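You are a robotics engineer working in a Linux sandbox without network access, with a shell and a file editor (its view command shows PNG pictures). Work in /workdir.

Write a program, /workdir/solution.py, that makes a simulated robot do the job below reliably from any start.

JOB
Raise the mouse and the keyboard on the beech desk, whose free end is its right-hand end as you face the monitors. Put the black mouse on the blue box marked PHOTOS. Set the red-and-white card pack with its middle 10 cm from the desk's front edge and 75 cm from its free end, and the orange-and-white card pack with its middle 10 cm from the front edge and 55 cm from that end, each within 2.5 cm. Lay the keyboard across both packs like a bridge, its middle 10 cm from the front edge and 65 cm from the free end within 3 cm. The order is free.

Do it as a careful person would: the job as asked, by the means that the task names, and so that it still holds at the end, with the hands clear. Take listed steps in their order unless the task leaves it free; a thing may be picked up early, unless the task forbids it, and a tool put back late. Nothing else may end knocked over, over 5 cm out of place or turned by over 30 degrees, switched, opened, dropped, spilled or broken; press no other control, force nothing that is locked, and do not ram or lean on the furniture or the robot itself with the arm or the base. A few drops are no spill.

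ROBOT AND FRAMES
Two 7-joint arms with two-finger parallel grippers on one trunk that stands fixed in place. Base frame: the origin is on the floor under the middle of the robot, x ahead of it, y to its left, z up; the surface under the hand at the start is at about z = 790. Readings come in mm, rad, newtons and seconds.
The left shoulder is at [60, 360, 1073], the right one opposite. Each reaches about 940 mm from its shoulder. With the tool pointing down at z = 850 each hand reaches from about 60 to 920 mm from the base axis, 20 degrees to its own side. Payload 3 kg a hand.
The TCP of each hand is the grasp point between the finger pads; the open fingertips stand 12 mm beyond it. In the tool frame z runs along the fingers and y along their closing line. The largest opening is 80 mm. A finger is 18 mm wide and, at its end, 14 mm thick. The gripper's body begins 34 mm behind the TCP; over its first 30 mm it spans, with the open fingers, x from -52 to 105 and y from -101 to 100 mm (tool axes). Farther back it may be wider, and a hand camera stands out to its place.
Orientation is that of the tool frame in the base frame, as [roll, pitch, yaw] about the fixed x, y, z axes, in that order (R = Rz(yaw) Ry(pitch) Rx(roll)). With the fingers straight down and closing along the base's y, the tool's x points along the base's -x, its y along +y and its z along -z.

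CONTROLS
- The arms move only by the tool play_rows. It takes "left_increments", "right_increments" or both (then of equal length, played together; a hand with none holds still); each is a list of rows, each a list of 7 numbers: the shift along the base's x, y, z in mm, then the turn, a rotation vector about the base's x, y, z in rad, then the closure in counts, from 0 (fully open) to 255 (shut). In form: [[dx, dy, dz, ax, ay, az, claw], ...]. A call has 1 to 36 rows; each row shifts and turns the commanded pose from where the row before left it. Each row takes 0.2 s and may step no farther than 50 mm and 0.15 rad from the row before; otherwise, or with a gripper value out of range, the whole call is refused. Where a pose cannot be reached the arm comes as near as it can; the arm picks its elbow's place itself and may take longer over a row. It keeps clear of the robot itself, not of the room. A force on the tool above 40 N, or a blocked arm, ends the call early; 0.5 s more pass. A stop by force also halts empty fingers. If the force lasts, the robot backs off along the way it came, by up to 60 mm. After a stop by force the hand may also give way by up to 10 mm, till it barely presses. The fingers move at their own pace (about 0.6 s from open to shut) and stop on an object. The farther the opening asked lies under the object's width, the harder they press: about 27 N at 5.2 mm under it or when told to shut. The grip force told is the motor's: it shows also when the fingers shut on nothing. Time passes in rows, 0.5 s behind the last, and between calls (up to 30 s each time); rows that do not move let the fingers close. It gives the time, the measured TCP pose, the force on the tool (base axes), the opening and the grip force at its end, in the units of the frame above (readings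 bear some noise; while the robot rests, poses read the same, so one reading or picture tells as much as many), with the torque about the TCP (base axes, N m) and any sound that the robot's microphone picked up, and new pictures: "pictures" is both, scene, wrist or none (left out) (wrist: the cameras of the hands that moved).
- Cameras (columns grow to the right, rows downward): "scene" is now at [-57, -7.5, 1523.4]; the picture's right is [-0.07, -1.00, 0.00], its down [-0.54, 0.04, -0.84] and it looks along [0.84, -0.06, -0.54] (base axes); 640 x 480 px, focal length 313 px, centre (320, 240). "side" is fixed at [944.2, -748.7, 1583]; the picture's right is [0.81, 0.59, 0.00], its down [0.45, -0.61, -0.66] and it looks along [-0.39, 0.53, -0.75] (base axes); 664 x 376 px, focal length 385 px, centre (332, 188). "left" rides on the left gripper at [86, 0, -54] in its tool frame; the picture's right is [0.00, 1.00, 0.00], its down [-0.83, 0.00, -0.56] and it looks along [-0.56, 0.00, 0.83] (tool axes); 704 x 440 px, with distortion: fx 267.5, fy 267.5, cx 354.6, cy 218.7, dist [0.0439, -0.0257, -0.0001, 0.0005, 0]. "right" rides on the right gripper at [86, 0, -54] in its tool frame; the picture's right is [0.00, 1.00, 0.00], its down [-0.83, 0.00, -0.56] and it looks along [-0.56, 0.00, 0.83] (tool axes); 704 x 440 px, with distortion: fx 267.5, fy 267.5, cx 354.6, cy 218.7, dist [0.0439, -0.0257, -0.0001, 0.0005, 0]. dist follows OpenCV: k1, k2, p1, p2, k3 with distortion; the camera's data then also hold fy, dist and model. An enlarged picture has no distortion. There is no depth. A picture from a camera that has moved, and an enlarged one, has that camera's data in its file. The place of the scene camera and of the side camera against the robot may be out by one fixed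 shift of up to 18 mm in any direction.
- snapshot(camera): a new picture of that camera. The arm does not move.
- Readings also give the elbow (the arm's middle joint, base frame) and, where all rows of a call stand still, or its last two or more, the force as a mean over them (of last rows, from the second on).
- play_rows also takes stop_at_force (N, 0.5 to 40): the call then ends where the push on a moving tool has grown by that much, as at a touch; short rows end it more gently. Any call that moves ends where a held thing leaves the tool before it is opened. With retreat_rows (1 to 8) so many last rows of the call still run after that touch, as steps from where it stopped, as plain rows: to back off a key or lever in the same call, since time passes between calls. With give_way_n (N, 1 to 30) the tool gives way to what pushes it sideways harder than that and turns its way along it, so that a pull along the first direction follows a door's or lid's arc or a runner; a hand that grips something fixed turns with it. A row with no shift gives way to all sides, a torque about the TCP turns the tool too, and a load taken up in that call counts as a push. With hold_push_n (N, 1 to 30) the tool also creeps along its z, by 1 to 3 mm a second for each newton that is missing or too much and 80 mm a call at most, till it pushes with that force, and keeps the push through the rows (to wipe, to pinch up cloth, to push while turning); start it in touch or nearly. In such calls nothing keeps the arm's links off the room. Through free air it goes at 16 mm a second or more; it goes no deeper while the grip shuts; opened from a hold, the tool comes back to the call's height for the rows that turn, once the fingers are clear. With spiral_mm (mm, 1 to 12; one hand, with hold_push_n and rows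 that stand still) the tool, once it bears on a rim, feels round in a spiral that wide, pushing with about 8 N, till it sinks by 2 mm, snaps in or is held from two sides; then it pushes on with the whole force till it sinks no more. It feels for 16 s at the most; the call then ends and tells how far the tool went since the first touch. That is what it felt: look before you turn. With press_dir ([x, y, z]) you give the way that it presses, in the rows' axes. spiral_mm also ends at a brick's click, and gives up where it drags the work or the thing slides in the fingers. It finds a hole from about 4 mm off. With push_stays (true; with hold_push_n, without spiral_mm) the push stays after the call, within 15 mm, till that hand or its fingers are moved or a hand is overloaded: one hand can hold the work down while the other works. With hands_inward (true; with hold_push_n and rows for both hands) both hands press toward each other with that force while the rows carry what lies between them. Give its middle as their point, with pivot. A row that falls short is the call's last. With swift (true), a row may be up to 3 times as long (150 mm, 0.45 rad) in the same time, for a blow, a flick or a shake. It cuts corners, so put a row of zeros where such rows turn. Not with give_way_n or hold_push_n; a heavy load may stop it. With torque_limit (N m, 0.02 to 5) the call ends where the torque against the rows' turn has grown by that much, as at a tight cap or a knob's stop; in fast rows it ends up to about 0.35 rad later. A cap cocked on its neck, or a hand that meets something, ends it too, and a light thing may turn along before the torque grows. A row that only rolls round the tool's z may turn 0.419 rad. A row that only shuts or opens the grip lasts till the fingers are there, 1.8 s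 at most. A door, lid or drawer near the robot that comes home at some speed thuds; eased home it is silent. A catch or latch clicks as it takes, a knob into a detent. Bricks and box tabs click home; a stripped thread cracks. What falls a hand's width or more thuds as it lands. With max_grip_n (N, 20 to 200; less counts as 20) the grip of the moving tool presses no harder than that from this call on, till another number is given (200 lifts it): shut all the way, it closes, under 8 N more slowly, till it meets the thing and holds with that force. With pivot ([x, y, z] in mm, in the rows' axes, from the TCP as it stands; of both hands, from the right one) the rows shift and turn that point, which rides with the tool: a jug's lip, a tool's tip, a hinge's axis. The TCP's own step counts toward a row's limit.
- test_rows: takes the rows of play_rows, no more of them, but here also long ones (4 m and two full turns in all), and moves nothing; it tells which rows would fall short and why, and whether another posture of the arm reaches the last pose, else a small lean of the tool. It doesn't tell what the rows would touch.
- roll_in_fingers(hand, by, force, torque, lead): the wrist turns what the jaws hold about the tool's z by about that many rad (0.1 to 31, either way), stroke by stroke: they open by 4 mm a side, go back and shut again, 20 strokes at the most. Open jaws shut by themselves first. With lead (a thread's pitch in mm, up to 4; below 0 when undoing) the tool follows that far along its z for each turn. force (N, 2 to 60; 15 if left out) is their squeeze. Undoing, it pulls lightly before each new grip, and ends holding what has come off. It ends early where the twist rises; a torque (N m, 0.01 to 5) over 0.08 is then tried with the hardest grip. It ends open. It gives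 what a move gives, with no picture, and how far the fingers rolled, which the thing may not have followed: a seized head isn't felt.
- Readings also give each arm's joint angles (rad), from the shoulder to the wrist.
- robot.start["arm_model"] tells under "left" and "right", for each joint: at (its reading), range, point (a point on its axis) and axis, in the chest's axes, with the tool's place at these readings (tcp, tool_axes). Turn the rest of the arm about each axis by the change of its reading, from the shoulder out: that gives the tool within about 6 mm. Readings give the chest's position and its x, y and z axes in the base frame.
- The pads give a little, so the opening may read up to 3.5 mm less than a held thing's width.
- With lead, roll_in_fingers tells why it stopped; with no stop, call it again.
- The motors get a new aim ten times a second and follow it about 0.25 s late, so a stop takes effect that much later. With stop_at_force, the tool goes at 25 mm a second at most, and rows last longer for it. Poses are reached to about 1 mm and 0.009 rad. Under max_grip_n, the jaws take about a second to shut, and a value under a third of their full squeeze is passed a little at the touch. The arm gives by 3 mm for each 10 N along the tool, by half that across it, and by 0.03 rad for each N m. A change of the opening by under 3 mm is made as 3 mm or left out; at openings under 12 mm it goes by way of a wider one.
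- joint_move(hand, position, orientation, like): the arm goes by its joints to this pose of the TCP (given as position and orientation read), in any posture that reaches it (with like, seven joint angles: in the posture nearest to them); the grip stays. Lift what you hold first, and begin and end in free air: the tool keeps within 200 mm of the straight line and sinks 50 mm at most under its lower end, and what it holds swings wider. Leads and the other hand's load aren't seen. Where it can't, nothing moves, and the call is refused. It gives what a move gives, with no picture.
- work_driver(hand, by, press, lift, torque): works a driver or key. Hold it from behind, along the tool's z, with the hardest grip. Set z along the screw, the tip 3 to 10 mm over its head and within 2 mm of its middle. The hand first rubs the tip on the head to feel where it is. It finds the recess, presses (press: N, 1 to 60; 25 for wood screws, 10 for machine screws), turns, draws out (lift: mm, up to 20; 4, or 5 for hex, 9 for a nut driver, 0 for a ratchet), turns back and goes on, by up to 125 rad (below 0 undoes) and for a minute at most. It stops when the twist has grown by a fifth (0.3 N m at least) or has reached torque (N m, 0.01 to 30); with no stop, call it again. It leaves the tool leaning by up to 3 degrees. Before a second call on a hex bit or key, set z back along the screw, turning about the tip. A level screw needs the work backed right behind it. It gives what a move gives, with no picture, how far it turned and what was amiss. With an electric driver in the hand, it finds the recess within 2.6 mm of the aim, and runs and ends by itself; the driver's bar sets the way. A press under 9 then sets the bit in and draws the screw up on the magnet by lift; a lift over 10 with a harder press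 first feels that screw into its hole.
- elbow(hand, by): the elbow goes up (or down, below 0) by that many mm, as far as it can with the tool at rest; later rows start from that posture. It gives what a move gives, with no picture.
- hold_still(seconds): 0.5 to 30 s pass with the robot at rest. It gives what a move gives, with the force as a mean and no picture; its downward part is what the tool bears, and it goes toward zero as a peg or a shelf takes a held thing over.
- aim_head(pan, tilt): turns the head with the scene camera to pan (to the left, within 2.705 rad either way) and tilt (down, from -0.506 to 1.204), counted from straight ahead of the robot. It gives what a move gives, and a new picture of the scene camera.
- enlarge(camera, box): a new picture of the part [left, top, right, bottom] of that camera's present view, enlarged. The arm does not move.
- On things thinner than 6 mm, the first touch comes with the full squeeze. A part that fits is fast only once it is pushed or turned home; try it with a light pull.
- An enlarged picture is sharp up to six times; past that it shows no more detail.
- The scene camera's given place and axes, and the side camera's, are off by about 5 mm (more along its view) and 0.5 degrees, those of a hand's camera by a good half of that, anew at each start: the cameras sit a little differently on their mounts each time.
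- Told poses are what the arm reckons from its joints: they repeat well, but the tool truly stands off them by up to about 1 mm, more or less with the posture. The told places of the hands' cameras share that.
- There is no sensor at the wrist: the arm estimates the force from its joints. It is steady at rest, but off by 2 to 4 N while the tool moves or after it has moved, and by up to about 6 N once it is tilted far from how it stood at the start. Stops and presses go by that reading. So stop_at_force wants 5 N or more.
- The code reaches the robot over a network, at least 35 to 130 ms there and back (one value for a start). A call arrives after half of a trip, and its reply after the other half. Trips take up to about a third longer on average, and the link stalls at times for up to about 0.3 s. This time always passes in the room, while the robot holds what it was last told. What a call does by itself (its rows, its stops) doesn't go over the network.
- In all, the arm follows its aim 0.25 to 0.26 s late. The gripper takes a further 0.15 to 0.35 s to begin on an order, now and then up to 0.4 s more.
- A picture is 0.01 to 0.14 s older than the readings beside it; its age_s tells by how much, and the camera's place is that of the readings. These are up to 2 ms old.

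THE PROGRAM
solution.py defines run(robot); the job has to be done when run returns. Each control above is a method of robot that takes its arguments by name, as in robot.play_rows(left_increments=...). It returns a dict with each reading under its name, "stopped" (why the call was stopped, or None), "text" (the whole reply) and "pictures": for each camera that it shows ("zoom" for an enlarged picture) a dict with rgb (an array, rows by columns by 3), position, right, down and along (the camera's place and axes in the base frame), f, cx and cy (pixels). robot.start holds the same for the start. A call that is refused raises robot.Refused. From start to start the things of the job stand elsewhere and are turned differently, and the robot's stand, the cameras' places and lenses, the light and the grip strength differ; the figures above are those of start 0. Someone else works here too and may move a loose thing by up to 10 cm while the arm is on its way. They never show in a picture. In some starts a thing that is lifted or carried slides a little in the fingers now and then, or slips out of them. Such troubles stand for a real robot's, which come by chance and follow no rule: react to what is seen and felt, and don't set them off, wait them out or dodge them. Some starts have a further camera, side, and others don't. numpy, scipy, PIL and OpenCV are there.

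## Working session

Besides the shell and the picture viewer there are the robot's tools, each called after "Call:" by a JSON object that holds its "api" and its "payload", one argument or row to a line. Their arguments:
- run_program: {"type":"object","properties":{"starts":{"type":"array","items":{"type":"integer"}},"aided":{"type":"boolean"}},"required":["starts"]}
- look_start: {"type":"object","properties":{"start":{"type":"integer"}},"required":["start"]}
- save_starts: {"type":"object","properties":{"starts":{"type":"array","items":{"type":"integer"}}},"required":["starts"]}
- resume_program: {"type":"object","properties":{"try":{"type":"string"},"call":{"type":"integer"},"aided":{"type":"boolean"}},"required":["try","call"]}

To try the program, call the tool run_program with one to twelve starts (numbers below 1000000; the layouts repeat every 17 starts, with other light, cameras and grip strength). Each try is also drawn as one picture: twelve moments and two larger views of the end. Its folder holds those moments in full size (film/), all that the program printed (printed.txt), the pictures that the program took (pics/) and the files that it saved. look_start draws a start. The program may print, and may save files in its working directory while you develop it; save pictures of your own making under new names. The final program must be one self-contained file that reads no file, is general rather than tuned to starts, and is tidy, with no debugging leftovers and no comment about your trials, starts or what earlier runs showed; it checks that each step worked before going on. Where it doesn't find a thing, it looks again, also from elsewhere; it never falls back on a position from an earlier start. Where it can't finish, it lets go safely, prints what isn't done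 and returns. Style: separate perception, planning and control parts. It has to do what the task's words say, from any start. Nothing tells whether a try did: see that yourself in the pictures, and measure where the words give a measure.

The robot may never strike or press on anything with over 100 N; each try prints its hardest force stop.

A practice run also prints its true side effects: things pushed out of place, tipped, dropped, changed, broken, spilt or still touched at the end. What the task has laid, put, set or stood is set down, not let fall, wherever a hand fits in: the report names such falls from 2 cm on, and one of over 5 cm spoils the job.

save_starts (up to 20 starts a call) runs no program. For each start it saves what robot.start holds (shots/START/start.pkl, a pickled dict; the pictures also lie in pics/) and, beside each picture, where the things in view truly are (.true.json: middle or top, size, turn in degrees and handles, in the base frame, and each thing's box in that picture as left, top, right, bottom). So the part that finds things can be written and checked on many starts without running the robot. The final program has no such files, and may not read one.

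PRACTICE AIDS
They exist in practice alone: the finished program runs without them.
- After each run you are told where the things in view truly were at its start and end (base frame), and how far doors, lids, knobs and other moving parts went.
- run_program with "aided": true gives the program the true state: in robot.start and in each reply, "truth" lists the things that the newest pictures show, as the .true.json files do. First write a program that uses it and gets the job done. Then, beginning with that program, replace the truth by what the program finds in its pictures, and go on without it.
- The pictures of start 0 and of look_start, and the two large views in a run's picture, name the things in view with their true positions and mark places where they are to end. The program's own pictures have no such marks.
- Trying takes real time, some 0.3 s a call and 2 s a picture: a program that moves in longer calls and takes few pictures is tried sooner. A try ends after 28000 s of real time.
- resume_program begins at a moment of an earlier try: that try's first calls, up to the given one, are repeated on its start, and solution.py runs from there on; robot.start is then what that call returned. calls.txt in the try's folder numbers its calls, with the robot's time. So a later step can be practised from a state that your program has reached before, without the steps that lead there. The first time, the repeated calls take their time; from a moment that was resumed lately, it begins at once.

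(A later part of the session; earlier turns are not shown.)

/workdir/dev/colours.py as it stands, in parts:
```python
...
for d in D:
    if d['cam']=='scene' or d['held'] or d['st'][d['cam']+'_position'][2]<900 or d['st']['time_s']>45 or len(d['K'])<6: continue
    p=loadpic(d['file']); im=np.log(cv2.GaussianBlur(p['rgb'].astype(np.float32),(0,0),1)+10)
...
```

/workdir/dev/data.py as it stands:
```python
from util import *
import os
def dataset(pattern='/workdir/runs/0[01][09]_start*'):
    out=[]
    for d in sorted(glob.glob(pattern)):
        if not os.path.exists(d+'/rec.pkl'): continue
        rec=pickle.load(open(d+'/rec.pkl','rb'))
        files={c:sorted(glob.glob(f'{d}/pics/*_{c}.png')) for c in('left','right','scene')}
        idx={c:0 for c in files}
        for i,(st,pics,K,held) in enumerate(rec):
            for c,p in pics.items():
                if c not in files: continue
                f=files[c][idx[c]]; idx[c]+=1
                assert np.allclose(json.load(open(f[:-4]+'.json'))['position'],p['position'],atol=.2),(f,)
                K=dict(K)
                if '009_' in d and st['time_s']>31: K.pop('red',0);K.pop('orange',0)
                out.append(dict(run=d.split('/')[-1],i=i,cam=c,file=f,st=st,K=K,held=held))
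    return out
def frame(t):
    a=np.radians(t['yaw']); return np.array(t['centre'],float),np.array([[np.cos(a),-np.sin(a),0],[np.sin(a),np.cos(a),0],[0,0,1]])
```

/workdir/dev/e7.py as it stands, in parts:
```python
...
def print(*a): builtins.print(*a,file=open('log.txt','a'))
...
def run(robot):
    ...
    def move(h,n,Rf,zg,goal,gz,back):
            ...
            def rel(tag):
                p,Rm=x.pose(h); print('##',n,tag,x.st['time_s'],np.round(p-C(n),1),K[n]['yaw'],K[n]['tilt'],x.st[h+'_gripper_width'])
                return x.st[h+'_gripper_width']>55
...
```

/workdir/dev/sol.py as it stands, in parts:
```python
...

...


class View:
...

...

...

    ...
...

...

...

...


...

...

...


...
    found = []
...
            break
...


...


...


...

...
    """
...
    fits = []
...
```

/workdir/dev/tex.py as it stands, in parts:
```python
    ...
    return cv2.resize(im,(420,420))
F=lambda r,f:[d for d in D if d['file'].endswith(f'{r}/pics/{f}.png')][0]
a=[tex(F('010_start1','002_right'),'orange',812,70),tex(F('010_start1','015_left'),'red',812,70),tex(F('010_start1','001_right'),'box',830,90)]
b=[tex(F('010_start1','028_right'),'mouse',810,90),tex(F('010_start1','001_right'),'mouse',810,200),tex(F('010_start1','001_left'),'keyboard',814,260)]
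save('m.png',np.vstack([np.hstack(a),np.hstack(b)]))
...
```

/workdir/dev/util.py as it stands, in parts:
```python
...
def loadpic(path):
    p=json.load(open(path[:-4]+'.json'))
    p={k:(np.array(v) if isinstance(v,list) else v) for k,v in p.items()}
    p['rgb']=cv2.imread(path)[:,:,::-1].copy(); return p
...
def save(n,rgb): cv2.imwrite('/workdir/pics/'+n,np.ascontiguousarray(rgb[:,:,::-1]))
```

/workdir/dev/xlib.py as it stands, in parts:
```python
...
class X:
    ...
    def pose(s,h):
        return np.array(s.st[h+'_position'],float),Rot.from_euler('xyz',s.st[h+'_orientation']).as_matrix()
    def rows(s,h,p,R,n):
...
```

View /workdir/pics/m.png

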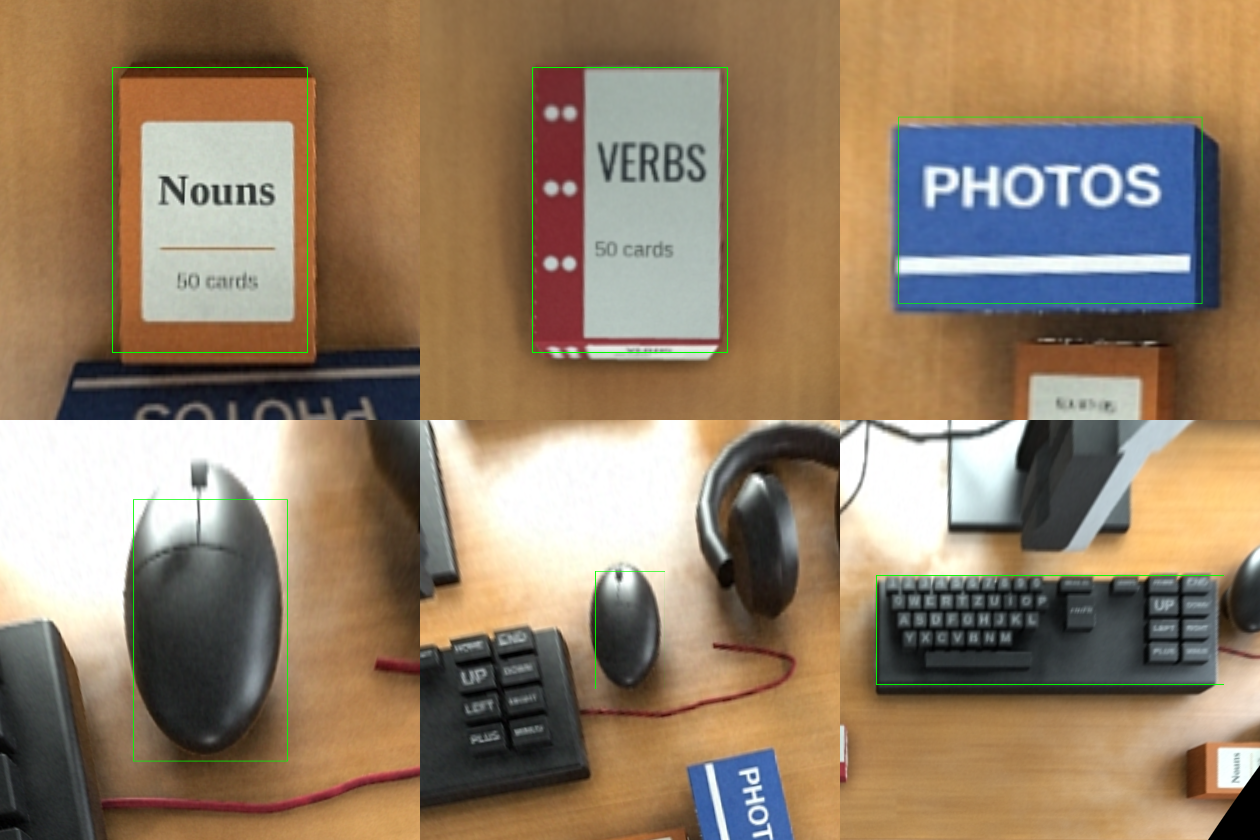

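```bash
mkdir -p /workdir/dev/src; cd /workdir/dev/src; cat > a_head.py <<'E'
"""Raise the mouse onto the PHOTOS box and the keyboard onto the two card packs.

Lengths are in mm, angles in rad and forces in N; places are in the robot's base frame.
"""
import math
from dataclasses import dataclass, replace

import cv2
import numpy as np
from scipy.spatial.transform import Rotation

DESK_Z = 790.0
DESK_DEPTH = 660.0


def turn(axis, angle):
    return Rotation.from_euler(axis, angle).as_matrix()


def nearest_turn(angle, target):
    """The angle nearest to target that differs from the given one by half turns."""
    return target + (angle - target + math.pi / 2) % math.pi - math.pi / 2


def corners(xs, ys, zs):
    return np.array([[x, y, z] for x in xs for y in ys for z in zs], float)


@dataclass(frozen=True)
class Kind:
    """What a thing looks like. Its own x runs along its length, its z up from its underside."""
    name: str
    length: float
    width: float
    height: float
    colours: tuple
    rounded: bool = False

    def hull(self):
        half = np.array([self.length, self.width, self.height]) / 2
        if not self.rounded:
            return (corners((-1, 1), (-1, 1), (0, 2))) * half
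        around, up = np.meshgrid(np.linspace(0, 2 * math.pi, 48), np.linspace(-1.5, 1.5, 25))
        ball = np.stack([np.cos(around) * np.cos(up), np.sin(around) * np.cos(up), np.sin(up) + 1], -1)
        return ball.reshape(-1, 3) * half


ORANGE = Kind("orange-and-white pack", 95, 65, 22, ("orange",))
RED = Kind("red-and-white pack", 95, 65, 22, ("red", "white"))
BOX = Kind("PHOTOS box", 130, 80, 40, ("blue",))
MOUSE = Kind("mouse", 112, 66, 40, ("black",), rounded=True)
KEYBOARD = Kind("keyboard", 430, 135, 22, ("black",))


@dataclass(frozen=True)
class Thing:
    """A thing of some kind at a place: its middle, the way of its length and its underside's height."""
    kind: Kind
    x: float
    y: float
    yaw: float
    base: float = DESK_Z

    @property
    def xy(self):
        return np.array([self.x, self.y])

    @property
    def top(self):
        return self.base + self.kind.height

    def to_base(self, points):
        return np.asarray(points, float) @ turn("z", self.yaw).T + [self.x, self.y, self.base]

    def to_own(self, points):
        return (np.asarray(points, float) - [self.x, self.y, self.base]) @ turn("z", self.yaw)

    def distance(self, other):
        return float(np.linalg.norm(self.xy - other.xy))


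@dataclass(frozen=True)
class Desk:
    """The desk's frame: its corner at the front edge and the free end, and the way into its depth."""
    x: float
    y: float
    yaw: float

    def point(self, depth, along):
        return (turn("z", self.yaw) @ [depth, along, 0])[:2] + [self.x, self.y]

    def measure(self, xy):
        """Distances of places from the front edge and from the free end."""
        return (np.asarray(xy, float) - [self.x, self.y]) @ turn("z", self.yaw)[:2, :2]

E
cat > b_perc.py <<'E'

# ---------------------------------------------------------------------------------------------
# Perception
# ---------------------------------------------------------------------------------------------

CELL = 3.0


def ramp(value, width):
    return np.clip(0.5 + value / width, 0, 1)


def colour_maps(rgb):
    """How much each pixel has of each colour (0 to 1), judged against the wood in the picture."""
    logs = np.log(cv2.GaussianBlur(rgb.astype(np.float32), (0, 0), 0.8) + 10)
    reddish, yellowish = logs[..., 0] - logs[..., 1], logs[..., 1] - logs[..., 2]
    light = logs.max(-1)
    wood = (reddish > 0.15) & (yellowish > reddish + 0.03) & (yellowish < 0.7) & (light > 4.3)
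    if wood.mean() < 0.01:
        wood = np.ones_like(wood)
    reddish, yellowish, light = (c - np.median(c[wood]) for c in (reddish, yellowish, light))
    pale = ramp(-yellowish - 0.22, 0.2)
    red = ramp(reddish - yellowish - 0.55, 0.4) * pale
    blue = ramp(-reddish - yellowish - 1.15, 0.4)
    orange = ramp(reddish - 0.55 * yellowish - 0.075, 0.07) * (1 - pale)
    grey = pale * (1 - red) * (1 - blue)
    return {"red": red, "blue": blue, "orange": orange,
            "white": grey * ramp(light + 0.5, 0.4),
            "black": np.maximum(grey * ramp(-light - 0.1, 0.6), ramp(-light - 1.3, 0.4) * (1 - blue)),
            "wood": (1 - pale) * (1 - orange) * ramp(light + 0.7, 0.3)}


class View:
    """One picture with its camera."""

    def __init__(self, picture, shift=0.0):
        self.axes = np.array([picture["right"], picture["down"], picture["along"]], float)
        self.position = np.array(picture["position"], float) + shift * self.axes[0]
        self.focus = np.array([picture["f"], picture.get("fy", picture["f"])], float)
        self.centre = np.array([picture["cx"], picture["cy"]], float)
        self.distortion = np.array(picture.get("dist", np.zeros(5)), float)
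        self.maps = colour_maps(picture["rgb"])
        self.clear = np.zeros(picture["rgb"].shape[:2], np.float32)
        self.clear[3:-3, 3:-3] = 1

    def directions(self, points):
        """Places in an ideal picture of focal length 1."""
        local = (np.asarray(points, float) - self.position) @ self.axes.T
        return local[..., :2] / np.maximum(local[..., 2:], 1e-3 * np.abs(local).sum(-1, keepdims=True))

    def project(self, points):
        ideal = np.clip(self.directions(points), -2, 2)
        x, y = ideal[..., 0], ideal[..., 1]
        k1, k2, p1, p2, k3 = self.distortion
        r2 = np.minimum(x * x + y * y, 2.8)
        gain = 1 + r2 * (k1 + r2 * (k2 + r2 * k3))
        bent = np.stack([x * gain + 2 * p1 * x * y + p2 * (r2 + 2 * x * x),
                         y * gain + 2 * p2 * x * y + p1 * (r2 + 2 * y * y)], -1)
        return bent * self.focus + self.centre

    def hide(self, points):
        """Leave out the part of the picture that a convex body covers."""
        outline = cv2.convexHull(np.round(self.project(points)).astype(np.int32))
        cv2.fillConvexPoly(self.clear, outline, 0)
        cv2.polylines(self.clear, [outline], True, 0, 16)

    def mix(self, colours):
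        return np.minimum(sum(self.maps[colour] for colour in colours), 1)

    @staticmethod
    def sample(image, pixels):
        pixels = pixels.astype(np.float32)
        return cv2.remap(image, pixels[..., 0], pixels[..., 1], cv2.INTER_LINEAR)


class TopView:
    """Colours on a level plane, merged from several views; nearer cameras count more."""

    def __init__(self, views, low, high, z):
        self.low = np.asarray(low, float)
        x, y = np.meshgrid(*(np.arange(a, b, CELL) for a, b in zip(low, high)), indexing="ij")
        self.points = np.stack([x, y, np.full_like(x, z)], -1)
        self.looks = []
        for view in views:
            pixels = view.project(self.points)
            nearness = (300 / np.linalg.norm(self.points - view.position, axis=-1)) ** 6
            self.looks.append((view, pixels, (view.sample(view.clear, pixels) > 0.99) * nearness))
        self.weight = sum(weight for _, _, weight in self.looks)
        self.seen = self.weight > 1e-4

    def colour(self, colours, unseen=0.0):
        total = sum(view.sample(view.mix(colours), pixels) * weight for view, pixels, weight in self.looks)
        return np.where(self.seen, total / np.maximum(self.weight, 1e-9), unseen).astype(np.float32)


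def pattern(kind, yaw):
    """The patches of a thing seen from above: (colours, whether they belong there, mask)."""
    reach = math.ceil((math.hypot(kind.length, kind.width) / 2 + 25) / CELL)
    x, y = np.meshgrid(*[np.arange(-reach, reach + 1) * CELL] * 2, indexing="ij")
    u, v = x * math.cos(yaw) + y * math.sin(yaw), y * math.cos(yaw) - x * math.sin(yaw)

    def within(grow):
        a, b = u / (kind.length / 2 + grow), v / (kind.width / 2 + grow)
        return np.hypot(a, b) < 1 if kind.rounded else np.maximum(abs(a), abs(b)) < 1

    if kind is ORANGE:
        label = (abs(u) < 33) & (abs(v) < 25)
        return [(("orange",), True, within(0) & ~label), (("white",), True, label),
                (("white",), False, within(0) & ~label)]
    if kind is RED:
        band = within(0) & (v > kind.width / 2 - 17)
        return [(("red",), True, band), (("white",), True, within(0) & ~band),
                (("red", "white"), False, within(12) & ~within(0))]
    return [(kind.colours, True, within(0)), (kind.colours, False, within(20) & ~within(4))]


def likely_places(kind, views, base, low, high, count=3):
    """The best few matches of a thing's pattern between two corners, with their scores."""
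    margin = math.hypot(kind.length, kind.width) / 2 + 25
    plane = base + (kind.height if kind in (ORANGE, RED) else kind.height / 2)
    top = TopView(views, np.subtract(low, margin), np.add(high, margin), plane)
    layers = {colours: top.colour(colours, unseen=0.4) for colours, _, _ in pattern(kind, 0)}
    yaws = np.radians(np.arange(0, 360 if kind is RED else 180, 4 if kind is KEYBOARD else 10))
    scores = np.ones((len(yaws),) + top.seen.shape, np.float32)
    for score, yaw in zip(scores, yaws):
        for colours, wanted, mask in pattern(kind, yaw):
            share = cv2.filter2D(layers[colours], -1, mask.astype(np.float32) / np.float32(mask.sum()))
            score *= share if wanted else 1 - share
    places = top.points[..., :2]
    best = scores.max(0) * np.all((places >= low) & (places <= high), -1) * top.seen
    found = []
    for _ in range(count):
        cell = np.unravel_index(best.argmax(), best.shape)
        if best[cell] < 0.15 or (found and best[cell] < 0.6 * found[0][1]):
            break
        found.append((Thing(kind, *places[cell], yaws[scores[:, cell[0], cell[1]].argmax()], base), best[cell]))
        best = best * (np.linalg.norm(places - places[cell], axis=-1) > kind.width * 0.7)
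    return found


def outline(view, points, count=120):
    """Evenly spread points on the outline of a convex body, and a small step along it at each."""
    ring = points[cv2.convexHull(view.directions(points).astype(np.float32), returnPoints=False)[:, 0]]
    ring = np.vstack([ring, ring[:1]])
    run = np.r_[0, np.cumsum(np.linalg.norm(np.diff(ring, axis=0), axis=1))]
    at = (np.arange(count) + 0.5) / count * run[-1]
    spot, ahead = (np.stack([np.interp(s, run, ring[:, i]) for i in range(3)], -1) for s in (at, at + 0.5))
    return spot, ahead


def edge_offsets(view, inside, spot, ahead, search):
    """For outline points: outward normal, pixels to the nearby edge, its contrast, and if in view."""
    pixels = view.project(spot)
    way = view.project(ahead) - pixels
    normal = np.stack([way[:, 1], -way[:, 0]], -1) / np.maximum(np.linalg.norm(way, axis=1), 1e-9)[:, None]
    scale = view.focus[0] / np.maximum((spot - view.position) @ view.axes[2], 50)
    steps = np.arange(-24, 24.1, 0.5)
    probes = pixels[:, None] + steps[None, :, None] * normal[:, None]
    profile = view.sample(inside, probes)
    near = np.abs(steps) <= np.maximum(search * scale, 2.5)[:, None]
    visible = np.all((view.sample(view.clear, probes) > 0.99) | (np.abs(steps) > 4), 1)
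    kernel = np.float32([[1, 1, 1, 1, 1, 1, 0, -1, -1, -1, -1, -1, -1]]) / 6
    fall = cv2.filter2D(profile, -1, kernel) * near * (view.sample(view.clear, probes) > 0.99)
    pick = (fall * (1 - 0.3 * np.abs(steps) / np.maximum(search * scale, 2.5)[:, None])).argmax(1)
    contrast = fall[np.arange(len(pick)), pick] * visible
    return normal, steps[pick], contrast, visible, scale


def fit_outline(thing, views):
    """Shift and turn a thing till its outline lies on the edges in the pictures.

    Gives the thing and the share of its outline that the pictures bear out.
    """
    insides = [view.mix(thing.kind.colours) for view in views]
    support = 0.0
    for search in (12, 9, 6, 4, 3, 3):
        rows, errors, weights, borne, total = [], [], [], 0.0, 1e-9
        for view, inside in zip(views, insides):
            spot, ahead = outline(view, thing.to_base(thing.kind.hull()))
            normal, offset, contrast, visible, scale = edge_offsets(view, inside, spot, ahead, search)
            swing = np.cross([0, 0, 1], spot - [thing.x, thing.y, 0]) / (thing.kind.length / 2)
            pixels = view.project(spot)
            rows.append(np.stack([((view.project(spot + step) - pixels) * normal).sum(1) / scale
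                                  for step in ([1, 0, 0], [0, 1, 0], swing)], -1))
            errors.append(offset / scale)
            nearness = (300 / np.linalg.norm(spot - view.position, axis=1)) ** 4
            weights.append(nearness * np.maximum(contrast - 0.15, 0))
            borne += (nearness * ramp(contrast - 0.3, 0.2)).sum()
            total += (nearness * np.where(visible, 1, 0.15)).sum()
        rows, errors, weights = np.vstack(rows), np.concatenate(errors), np.concatenate(weights)
        step = np.zeros(3)
        for _ in range(4):
            trust = weights / (weights.sum() + 1e-9) / (1 + ((errors - rows @ step) / (0.5 * search)) ** 2)
            step = np.linalg.solve((rows.T * trust) @ rows + 0.002 * np.eye(3), (rows.T * trust) @ errors)
        thing = replace(thing, x=thing.x + step[0], y=thing.y + step[1],
                        yaw=thing.yaw + step[2] / (thing.kind.length / 2))
        support = borne / total
    return thing, support


def find(kind, views, low, high, base=DESK_Z):
    """The thing of this kind whose middle lies between two corners, or None."""
    fits = []
    for guess, score in likely_places(kind, views, base, low, high):
        thing, support = fit_outline(guess, views)
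        fits.append((score * support, thing, score, support))
    return max(fits, key=lambda fit: fit[0]) if fits else None

E
cd ..; cat > build.sh <<'E'
#!/bin/bash
cd /workdir/dev; cat src/*.py > sol.py
if [ "$1" = dev ]; then cat sol.py devlog.py > ../solution.py; elif [ "$1" = final ]; then cp sol.py ../solution.py; fi
E
chmod +x build.sh; ./build.sh; cat > tp.py <<'E'
from data import *
import sol as S, sys, time
from scipy.spatial.transform import Rotation as Rot
KIND={'orange':S.ORANGE,'red':S.RED,'box':S.BOX,'mouse':S.MOUSE,'keyboard':S.KEYBOARD}
def mkview(d,shift=0):
    p=loadpic(d['file']); v=S.View(p,shift); v.rgb=p['rgb']; h=d['cam']
    P=np.array(d['st'][h+'_position']); R=Rot.from_euler('xyz',d['st'][h+'_orientation']).as_matrix(); w=d['st'][h+'_gripper_width']/2
    for s in(-1,1):
        f=np.vstack([S.corners((-10,10),(s*w,s*(w+15)),(12,)),S.corners((-12,12),(s*w,s*(w+30)),(-37,))])
        v.hide(f@R.T+P)
    return v
def tthing(n,t):
    yaw=np.radians(t['yaw']+(90 if t['size'][1]>t['size'][0] else 0))
    return S.Thing(KIND[n],t['centre'][0],t['centre'][1],yaw,790+(0 if t['centre'][2]<816 else t['centre'][2]-790-KIND[n].height/2))
def draw(v,things,cols=((0,255,0),(255,0,255))):
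    im=v.rgb.copy()
    for t,c in zip(things,cols):
        if t is None: continue
        for q in v.project(S.outline(v,t.to_base(t.kind.hull()))[0]): cv2.circle(im,(int(q[0]),int(q[1])),1,c,-1)
    return im
def err(t,g): return np.array([t.x-g.x,t.y-g.y,np.degrees(S.nearest_turn(t.yaw,g.yaw)-g.yaw)])
def classpic(v):
    m=v.maps; col={'red':(255,0,0),'blue':(0,0,255),'orange':(255,160,0),'white':(255,255,255),'black':(0,200,0),'wood':(80,60,40)}
    return np.clip(sum(m[k][...,None]*np.array(c) for k,c in col.items())*(0.4+0.6*v.clear[...,None]),0,255).astype(np.uint8)
if __name__=='__main__':
    D=dataset()
    F=lambda r,f:[d for d in D if d['file'].endswith(f'{r}/pics/{f}.png')][0]
    ims=[classpic(mkview(F('010_start1',f))) for f in('001_left','001_right','002_right','003_right','028_right','029_right')]
    save('m.png',np.vstack([np.hstack(ims[i:i+2]) for i in(0,2,4)]))
    for run in sorted({d['run'] for d in D}):
        ds=[d for d in D if d['run']==run and d['i']==1 and d['cam']!='scene']; vs=[mkview(d) for d in ds]; K=ds[0]['K']
        fx,fy=K['desk']['top'][0]-350,K['desk']['top'][1]-830; out=[]; t0=time.time()
        for n in KIND:
            r=S.find(KIND[n],vs,(fx,fy),(fx+430,fy+1200)); g=tthing(n,K[n])
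            out.append(n[0]+(' none' if r is None else '(%.0f %.0f %.0f|%.2f %.2f)'%(*err(r[1],g),r[2],r[3])))
        print(run[4:],*out,'%.1fs'%(time.time()-t0))
E
python3 tp.py
```

```text
start2 o(5 1 1|0.62 0.90) r(1 -0 -0|0.53 0.98) b(5 -2 -0|0.64 0.68) m(10 1 -1|0.74 0.74) k(12 -3 1|0.67 0.90) 2.1s
start3 o(-1 4 0|0.67 0.96) r(-3 -0 0|0.61 0.99) b(0 -4 0|0.70 0.82) m(0 -3 -3|0.80 0.88) k(4 1 1|0.83 0.98) 2.0s
start4 o(-2 -1 0|0.68 0.99) r(2 -2 -0|0.61 0.99) b(-0 -4 1|0.62 0.71) m(1 -0 1|0.75 0.81) k(7 -4 -0|0.79 0.91) 2.0s
start7 o(0 -1 1|0.66 0.99) r(-3 -2 0|0.62 0.98) b(4 -3 0|0.64 0.91) m(1 -1 -1|0.78 0.82) k(5 -0 2|0.74 0.94) 2.0s
start1 o(2 4 0|0.69 0.96) r(3 -0 -0|0.66 0.99) b(5 4 1|0.68 0.95) m(4 4 -0|0.78 0.85) k(8 1 1|0.79 0.88) 2.0s
start10 o(-0 2 1|0.73 0.99) r(2 -8 -1|0.61 0.99) b(3 1 1|0.71 0.94) m(2 2 -2|0.81 0.89) k(6 -9 1|0.80 0.89) 2.1s
start5 o(-3 2 0|0.72 0.93) r(-1 3 -0|0.57 0.99) b(-3 1 -0|0.70 0.95) m(0 -0 -2|0.83 0.88) k(5 -0 1|0.79 0.91) 2.0s
start6 o(-4 2 0|0.69 0.99) r(-4 -1 0|0.57 0.99) b(3 1 0|0.73 0.65) m(-4 1 -1|0.84 0.91) k(2 -1 1|0.86 0.90) 2.0s
start8 o(0 4 -0|0.71 0.99) r(1 2 -0|0.62 0.99) b(-1 4 0|0.67 0.65) m(2 4 -1|0.76 0.84) k(7 2 1|0.75 0.94) 2.1s
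start9 o(-2 1 1|0.69 0.99) r(-1 0 0|0.69 0.98) b(-0 -4 2|0.62 0.71) m(-1 1 -1|0.74 0.80) k(3 2 1|0.80 0.91) 2.1s
```

View /workdir/pics/m.png

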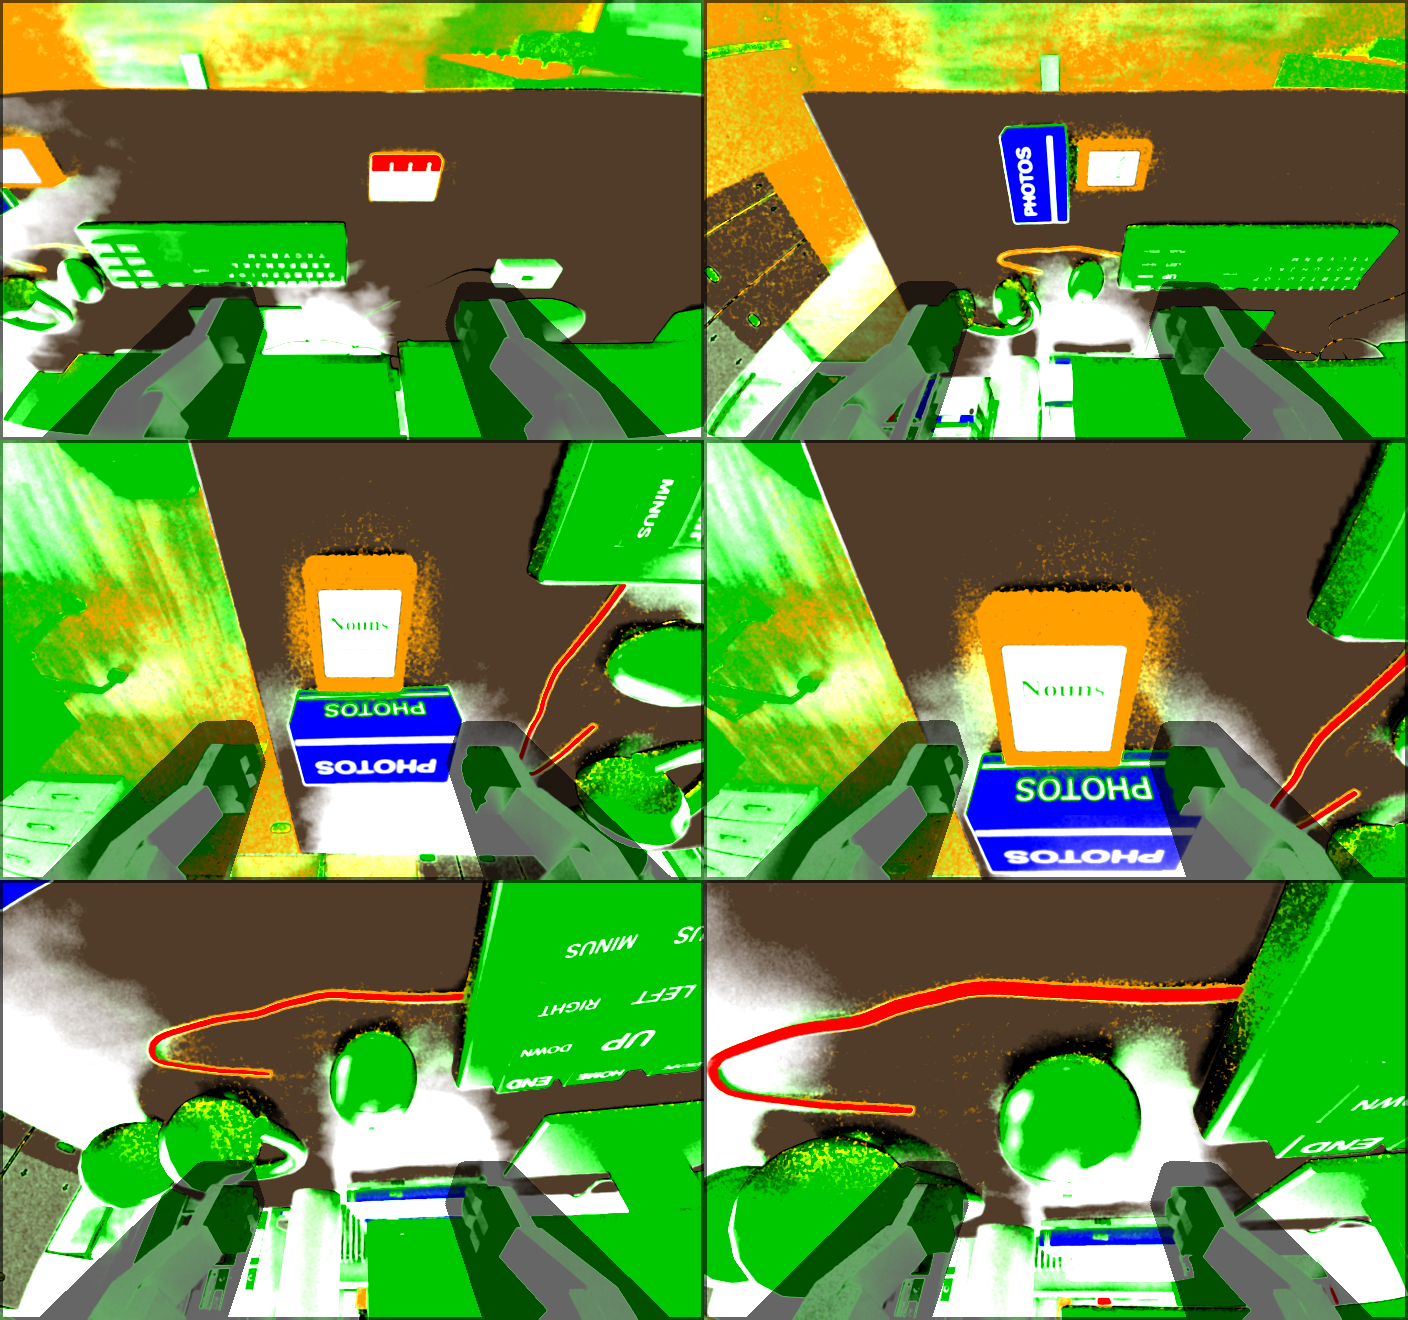

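```bash
cd /workdir/dev; cat > t2.py <<'E'
from tp import *
D=dataset()
ds=[d for d in D if d['run']=='010_start6' and d['cam']!='scene']
for d in ds: print(d['i'],d['cam'],d['file'][-14:],d['held'],np.round(d['st'][d['cam']+'_position']),end=' | ')
sel=[d for d in ds if d['st'][d['cam']+'_gripper_width']<5 and d['held'] is None][:4]
ims=[draw(mkview(d),[tthing('keyboard',d['K']['keyboard'])]) for d in sel]
save('m.png',np.vstack([np.hstack(ims[:2]),np.hstack(ims[2:4])]))
E
python3 t2.py
```

```text
0 right /000_right.png None [ 600. -270. 1048.] | 0 left s/000_left.png None [ 647.  244. 1096.] | 1 right /001_right.png None [ 540. -330. 1099.] | 1 left s/001_left.png None [ 540.  220. 1099.] | 2 right /002_right.png None [ 586. -152.  917.] | 3 right /003_right.png None [ 584. -152.  849.] | 4 right /006_right.png None [ 584. -151.  806.] | 5 right /007_right.png orange [ 585. -152.  822.] | 6 right /008_right.png orange [610. -10. 821.] | 7 right /012_right.png orange [610. -10. 917.] | 8 left s/015_left.png None [620. 390. 914.] | 9 left s/016_left.png None [620. 389. 850.] | 10 left s/017_left.png None [621. 346. 915.] | 11 left s/019_left.png None [621. 312. 914.] | 12 left s/020_left.png None [621. 311. 851.] | 13 left s/022_left.png None [621. 311. 805.] | 14 left s/024_left.png red [621. 312. 822.] | 15 left s/025_left.png red [610. 189. 822.] | 16 left s/029_left.png red [610. 190. 915.] | 17 right /032_right.png None [ 770. -185.  914.] | 18 right /033_right.png None [ 815. -185.  850.] | 19 right /035_right.png None [ 829. -184.  810.] | 20 right /037_right.png mouse [ 800. -185.  867.] | 21 right /038_right.png mouse [ 632. -397.  867.] | 22 right /042_right.png mouse [ 602. -397.  961.] | 23 right /045_right.png None [ 760. -154.  910.] | 23 left s/045_left.png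 None [760. 333. 910.] | 24 right /046_right.png None [ 770. -152.  809.] | 24 left s/046_left.png None [770. 333. 809.] | 25 right /047_right.png keyboard [ 772. -140.  808.] | 25 left s/047_left.png keyboard [771. 321. 809.] | 26 right /049_right.png keyboard [ 772. -140.  839.] | 26 left s/049_left.png keyboard [771. 321. 842.] | 27 right /050_right.png keyboard [ 611. -141.  839.] | 27 left s/050_left.png keyboard [610. 320. 843.] | 28 right /052_right.png keyboard [ 611. -140.  826.] | 28 left s/052_left.png keyboard [611. 320. 830.] | 29 right /054_right.png keyboard [ 611. -156.  936.] | 29 left s/054_left.png keyboard [611. 335. 940.] | 30 right /056_right.png None [ 540. -330. 1100.] | 30 left s/056_left.png None [ 540.  219. 1100.] | 
```

View /workdir/pics/m.png

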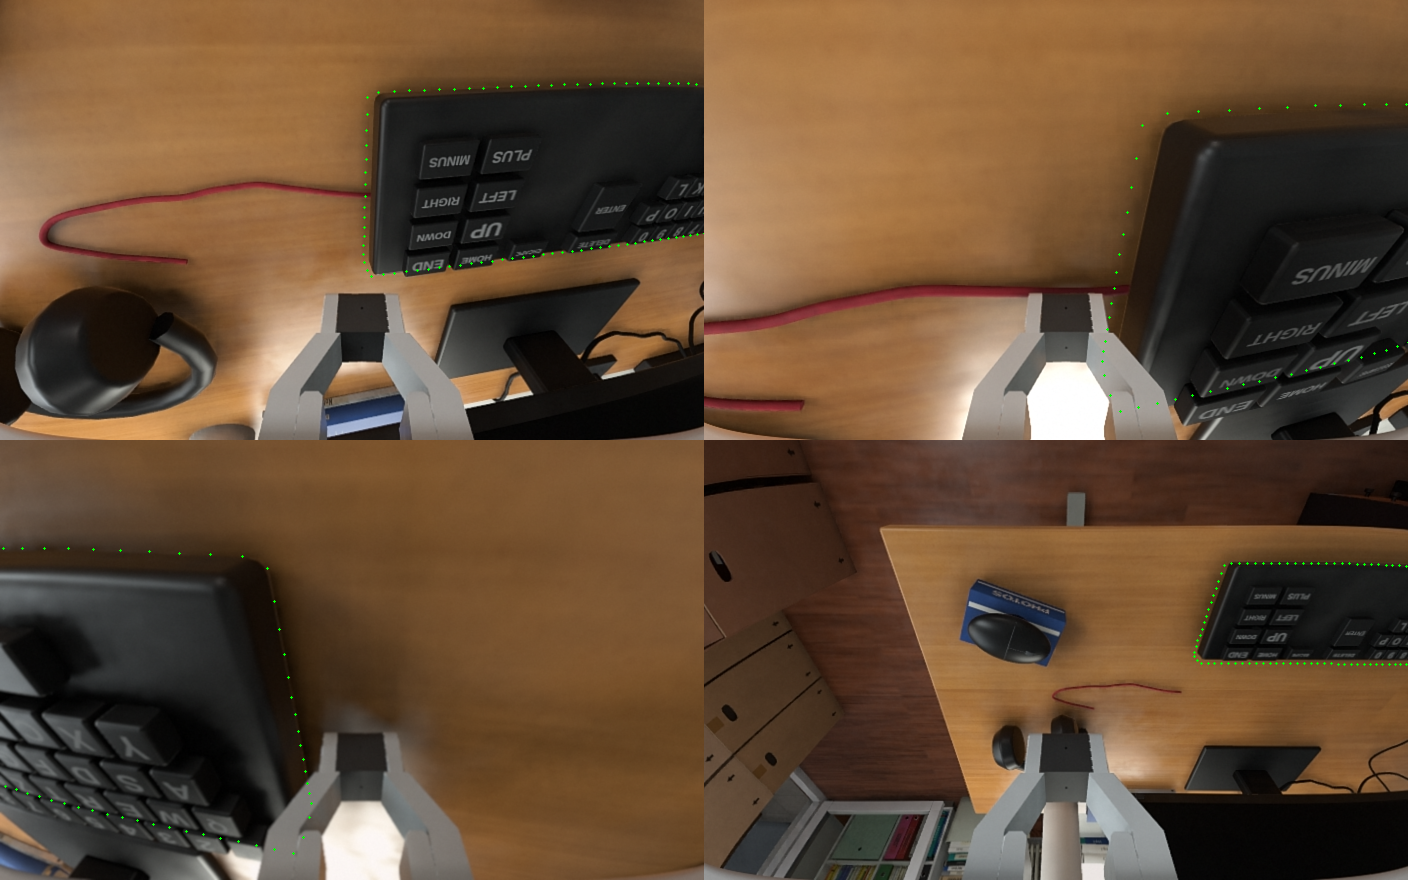

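```bash
cd /workdir/dev; python3 - <<'E'
import re
a=open('src/a_head.py').read()
i=a.index('@dataclass(frozen=True)\nclass Kind'); j=a.index('@dataclass(frozen=True)\nclass Thing')
a=a[:i]+'''def egg(length, width, height):
    around, up = np.meshgrid(np.linspace(0, 2 * math.pi, 48), np.linspace(-1.5, 1.5, 25))
    ball = np.stack([np.cos(around) * np.cos(up), np.sin(around) * np.cos(up), np.sin(up) + 1], -1)
    return ball.reshape(-1, 3) * [length / 2, width / 2, height / 2]


def block(length, width, low, high):
    return corners((-length / 2, length / 2), (-width / 2, width / 2), (low, high))


@dataclass(frozen=True, eq=False)
class Kind:
    """What a thing looks like. Its own x runs along its length, its z up from its underside."""
    name: str
    length: float
    width: float
    height: float
    colours: tuple      # of the part whose outline shows best
    shape: np.ndarray   # points that span that part
    rounded: bool = False


ORANGE = Kind("orange-and-white pack", 95, 65, 22, ("white",), block(67, 51, 21.9, 22))
RED = Kind("red-and-white pack", 95, 65, 22, ("red", "white"), block(95, 65, 0, 22))
BOX = Kind("PHOTOS box", 130, 80, 40, ("blue",), block(130, 80, 0, 40))
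MOUSE = Kind("mouse", 112, 66, 40, ("black",), egg(112, 66, 40), rounded=True)
KEYBOARD = Kind("keyboard", 430, 135, 24, ("dark",), np.vstack([block(428, 133, 3, 23), block(390, 135, 3, 29)]))


'''+a[j:]
open('src/a_head.py','w').write(a)
b=open('src/b_perc.py').read()
b=b.replace('thing.to_base(thing.kind.hull())','thing.to_base(thing.kind.shape)')
b=b.replace('''            "wood": (1 - pale)''','''            "dark": ramp(-light - 0.75, 1.1) * (1 - blue),
            "wood": (1 - pale)''')
b=b.replace('''    return [(kind.colours, True, within(0)), (kind.colours, False, within(20) & ~within(4))]''','''    colours = ("blue",) if kind is BOX else ("black",)
    return [(colours, True, within(0)), (colours, False, within(20) & ~within(4))]''')
b+='''
def camera_shift(pictures):
    """How far a hand's camera sits to the right of its told place: the fingers mirror about the tool."""
    edges = []
    for picture in pictures:
        grey = cv2.GaussianBlur(np.log(picture["rgb"].astype(np.float32).mean(-1) + 30), (0, 0), 1.0)
        edges.append(np.sqrt(np.abs(cv2.Sobel(grey, -1, 1, 0))))
    fixed = np.min(edges, 0)
    fixed -= cv2.blur(fixed, (15, 1))
    f, cx, cy = (pictures[0][key] for key in ("f", "cx", "cy"))
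    aside, rows = np.meshgrid(np.arange(0.3 * f, 0.72 * f), np.arange(cy + 0.28 * f, cy + 0.56 * f))

    def strip(middle, side):
        return View.sample(fixed, np.stack([middle + side * aside, rows], -1))

    offsets = np.arange(-20, 20.1, 0.5)
    likeness = [(strip(cx + offset, -1) * strip(cx + offset, 1)).sum() for offset in offsets]
    finger_depth = 95
    return -offsets[np.argmax(likeness)] / f * finger_depth

'''
open('src/b_perc.py','w').write(b)
E
./build.sh; sed -i 's/t.kind.hull()/t.kind.shape/' tp.py; cat > t3.py <<'E'
from tp import *
D=dataset(); rows={}
for run in sorted({d['run'] for d in D}):
    sh={h:S.camera_shift([loadpic(d['file']) for d in D if d['run']==run and d['i']<=1 and d['cam']==h]) for h in('left','right')}
    line=[]
    for d in D:
        if d['run']!=run or d['cam']=='scene' or d['held'] or d['i']<2: continue
        P=np.array(d['st'][d['cam']+'_position'])
        for n in('orange','red','mouse'):
            if n not in d['K'] or d['st'][d['cam']+'_gripper_width']<75: continue
            g=tthing(n,d['K'][n])
            if np.linalg.norm(P[:2]-g.xy)>70 or P[2]>930 or g.base>795: continue
            e=[]
            for s in(0,sh[d['cam']]):
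                v=mkview(d,s); r=S.find(KIND[n],[v],g.xy-110,g.xy+110)
                if r is None: e+=[np.nan]*3; continue
                x=err(r[1],g); R=Rot.from_euler('xyz',d['st'][d['cam']+'_orientation']).as_matrix(); y=R[:2,1]
                e+=[x[:2]@y,x[:2]@[y[1],-y[0]],x[2]]
            rows.setdefault((n,int(P[2]>880)),[]).append(e+list(r[2:] if r else (0,0)))
            line.append('%s%d %.1f>%.1f'%(n[0],P[2]>880,e[0],e[3]))
    print(run[4:],{h[0]:round(float(s),1) for h,s in sh.items()},*line)
np.set_printoptions(precision=2,suppress=True,linewidth=150)
for k,v in rows.items(): v=np.array(v); print(k,len(v),'mean',np.nanmean(v,0)[:6],'sd',np.nanstd(v,0)[:6],'min',v.min(0)[6:])
E
python3 t3.py
```

```text
start2 {'l': -0.2, 'r': 0.4} o1 -0.2>0.1 o0 -0.1>0.2 r1 -0.8>-1.0 r0 0.1>-0.1 m1 -0.3>0.1 m0 -1.3>-0.9
start3 {'l': -0.7, 'r': 1.1} o1 -0.4>0.6 o0 -0.6>0.5 r1 0.8>0.1 r0 0.4>-0.3 m1 -0.5>0.5 m0 -0.4>0.7
start4 {'l': 0.9, 'r': -1.2} o1 0.8>-0.4 o0 0.9>-0.3 r1 -1.2>-0.4 r0 -1.4>-0.5 m1 0.1>-1.2 m0 0.5>-0.7
start7 {'l': 1.1, 'r': 0.9} o1 -0.0>0.8 o0 -0.4>0.5 r1 -1.7>-0.6 r0 -1.4>-0.4 m1 -0.4>0.5 m0 -1.3>-0.4
start1 {'l': -0.5, 'r': -2.1} o1 2.5>0.3 o0 2.2>0.1 r1 0.9>0.4 r0 0.5>0.0 m1 3.0>0.9 m0 2.2>0.0
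start10 {'l': 5.0, 'r': -1.8} o1 1.8>0.0 o0 1.7>-0.0 o1 1.4>-0.4 o1 1.5>-0.3 o0 1.4>-0.4 r1 -4.8>0.2 r0 -5.1>-0.1 m1 1.9>0.2 m0 1.7>-0.1
start5 {'l': -2.5, 'r': -0.5} o1 0.8>0.3 o0 0.5>-0.0 r1 1.6>-0.9 r0 1.9>-0.6 r1 1.4>-1.1 r0 1.6>-0.8 m1 1.1>0.6 m0 0.8>0.3
start6 {'l': -2.1, 'r': -2.7} o1 2.8>0.1 o0 2.3>-0.3 r1 1.2>-0.9 r0 2.9>0.7 r1 1.1>-1.0 r1 1.2>-1.0 r0 1.9>-0.3 m1 2.9>0.3 m0 2.3>-0.3
start8 {'l': -0.5, 'r': -4.6} o1 4.0>-0.6 o0 3.9>-0.7 r1 0.8>0.3 r0 0.6>0.0 m1 3.7>-0.9 m0 3.6>-1.0
start9 {'l': -0.7, 'r': -0.2} o1 -0.6>-0.7 o0 -0.6>-0.8 r1 0.3>-0.4 r0 0.6>-0.1 m1 0.3>0.1 m0 0.3>0.1
('orange', 1) 12 mean [ 1.18  1.1   0.22 -0.02  1.09  0.22] sd [1.35 1.78 0.24 0.48 1.78 0.24] min [0.74 1.  ]
('orange', 0) 11 mean [ 1.02  1.62  0.18 -0.12  1.61  0.17] sd [1.37 1.97 0.21 0.42 1.97 0.21] min [0.64 0.97]
('red', 1) 13 mean [ 0.06 -1.11 -0.18 -0.49 -1.11 -0.17] sd [1.71 1.69 0.17 0.54 1.68 0.18] min [0.62 0.98]
('red', 0) 12 mean [ 0.22  1.87 -0.23 -0.2   1.87 -0.24] sd [2.   8.45 0.24 0.38 8.46 0.24] min [0.38 0.93]
('mouse', 1) 10 mean [1.2  3.63 0.03 0.11 3.63 0.03] sd [1.52 2.36 0.31 0.62 2.36 0.3 ] min [0.77 0.89]
('mouse', 0) 10 mean [ 0.85  3.55 -0.35 -0.23  3.55 -0.35] sd [1.52 2.58 0.93 0.51 2.58 0.92] min [0.79 0.93]
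```

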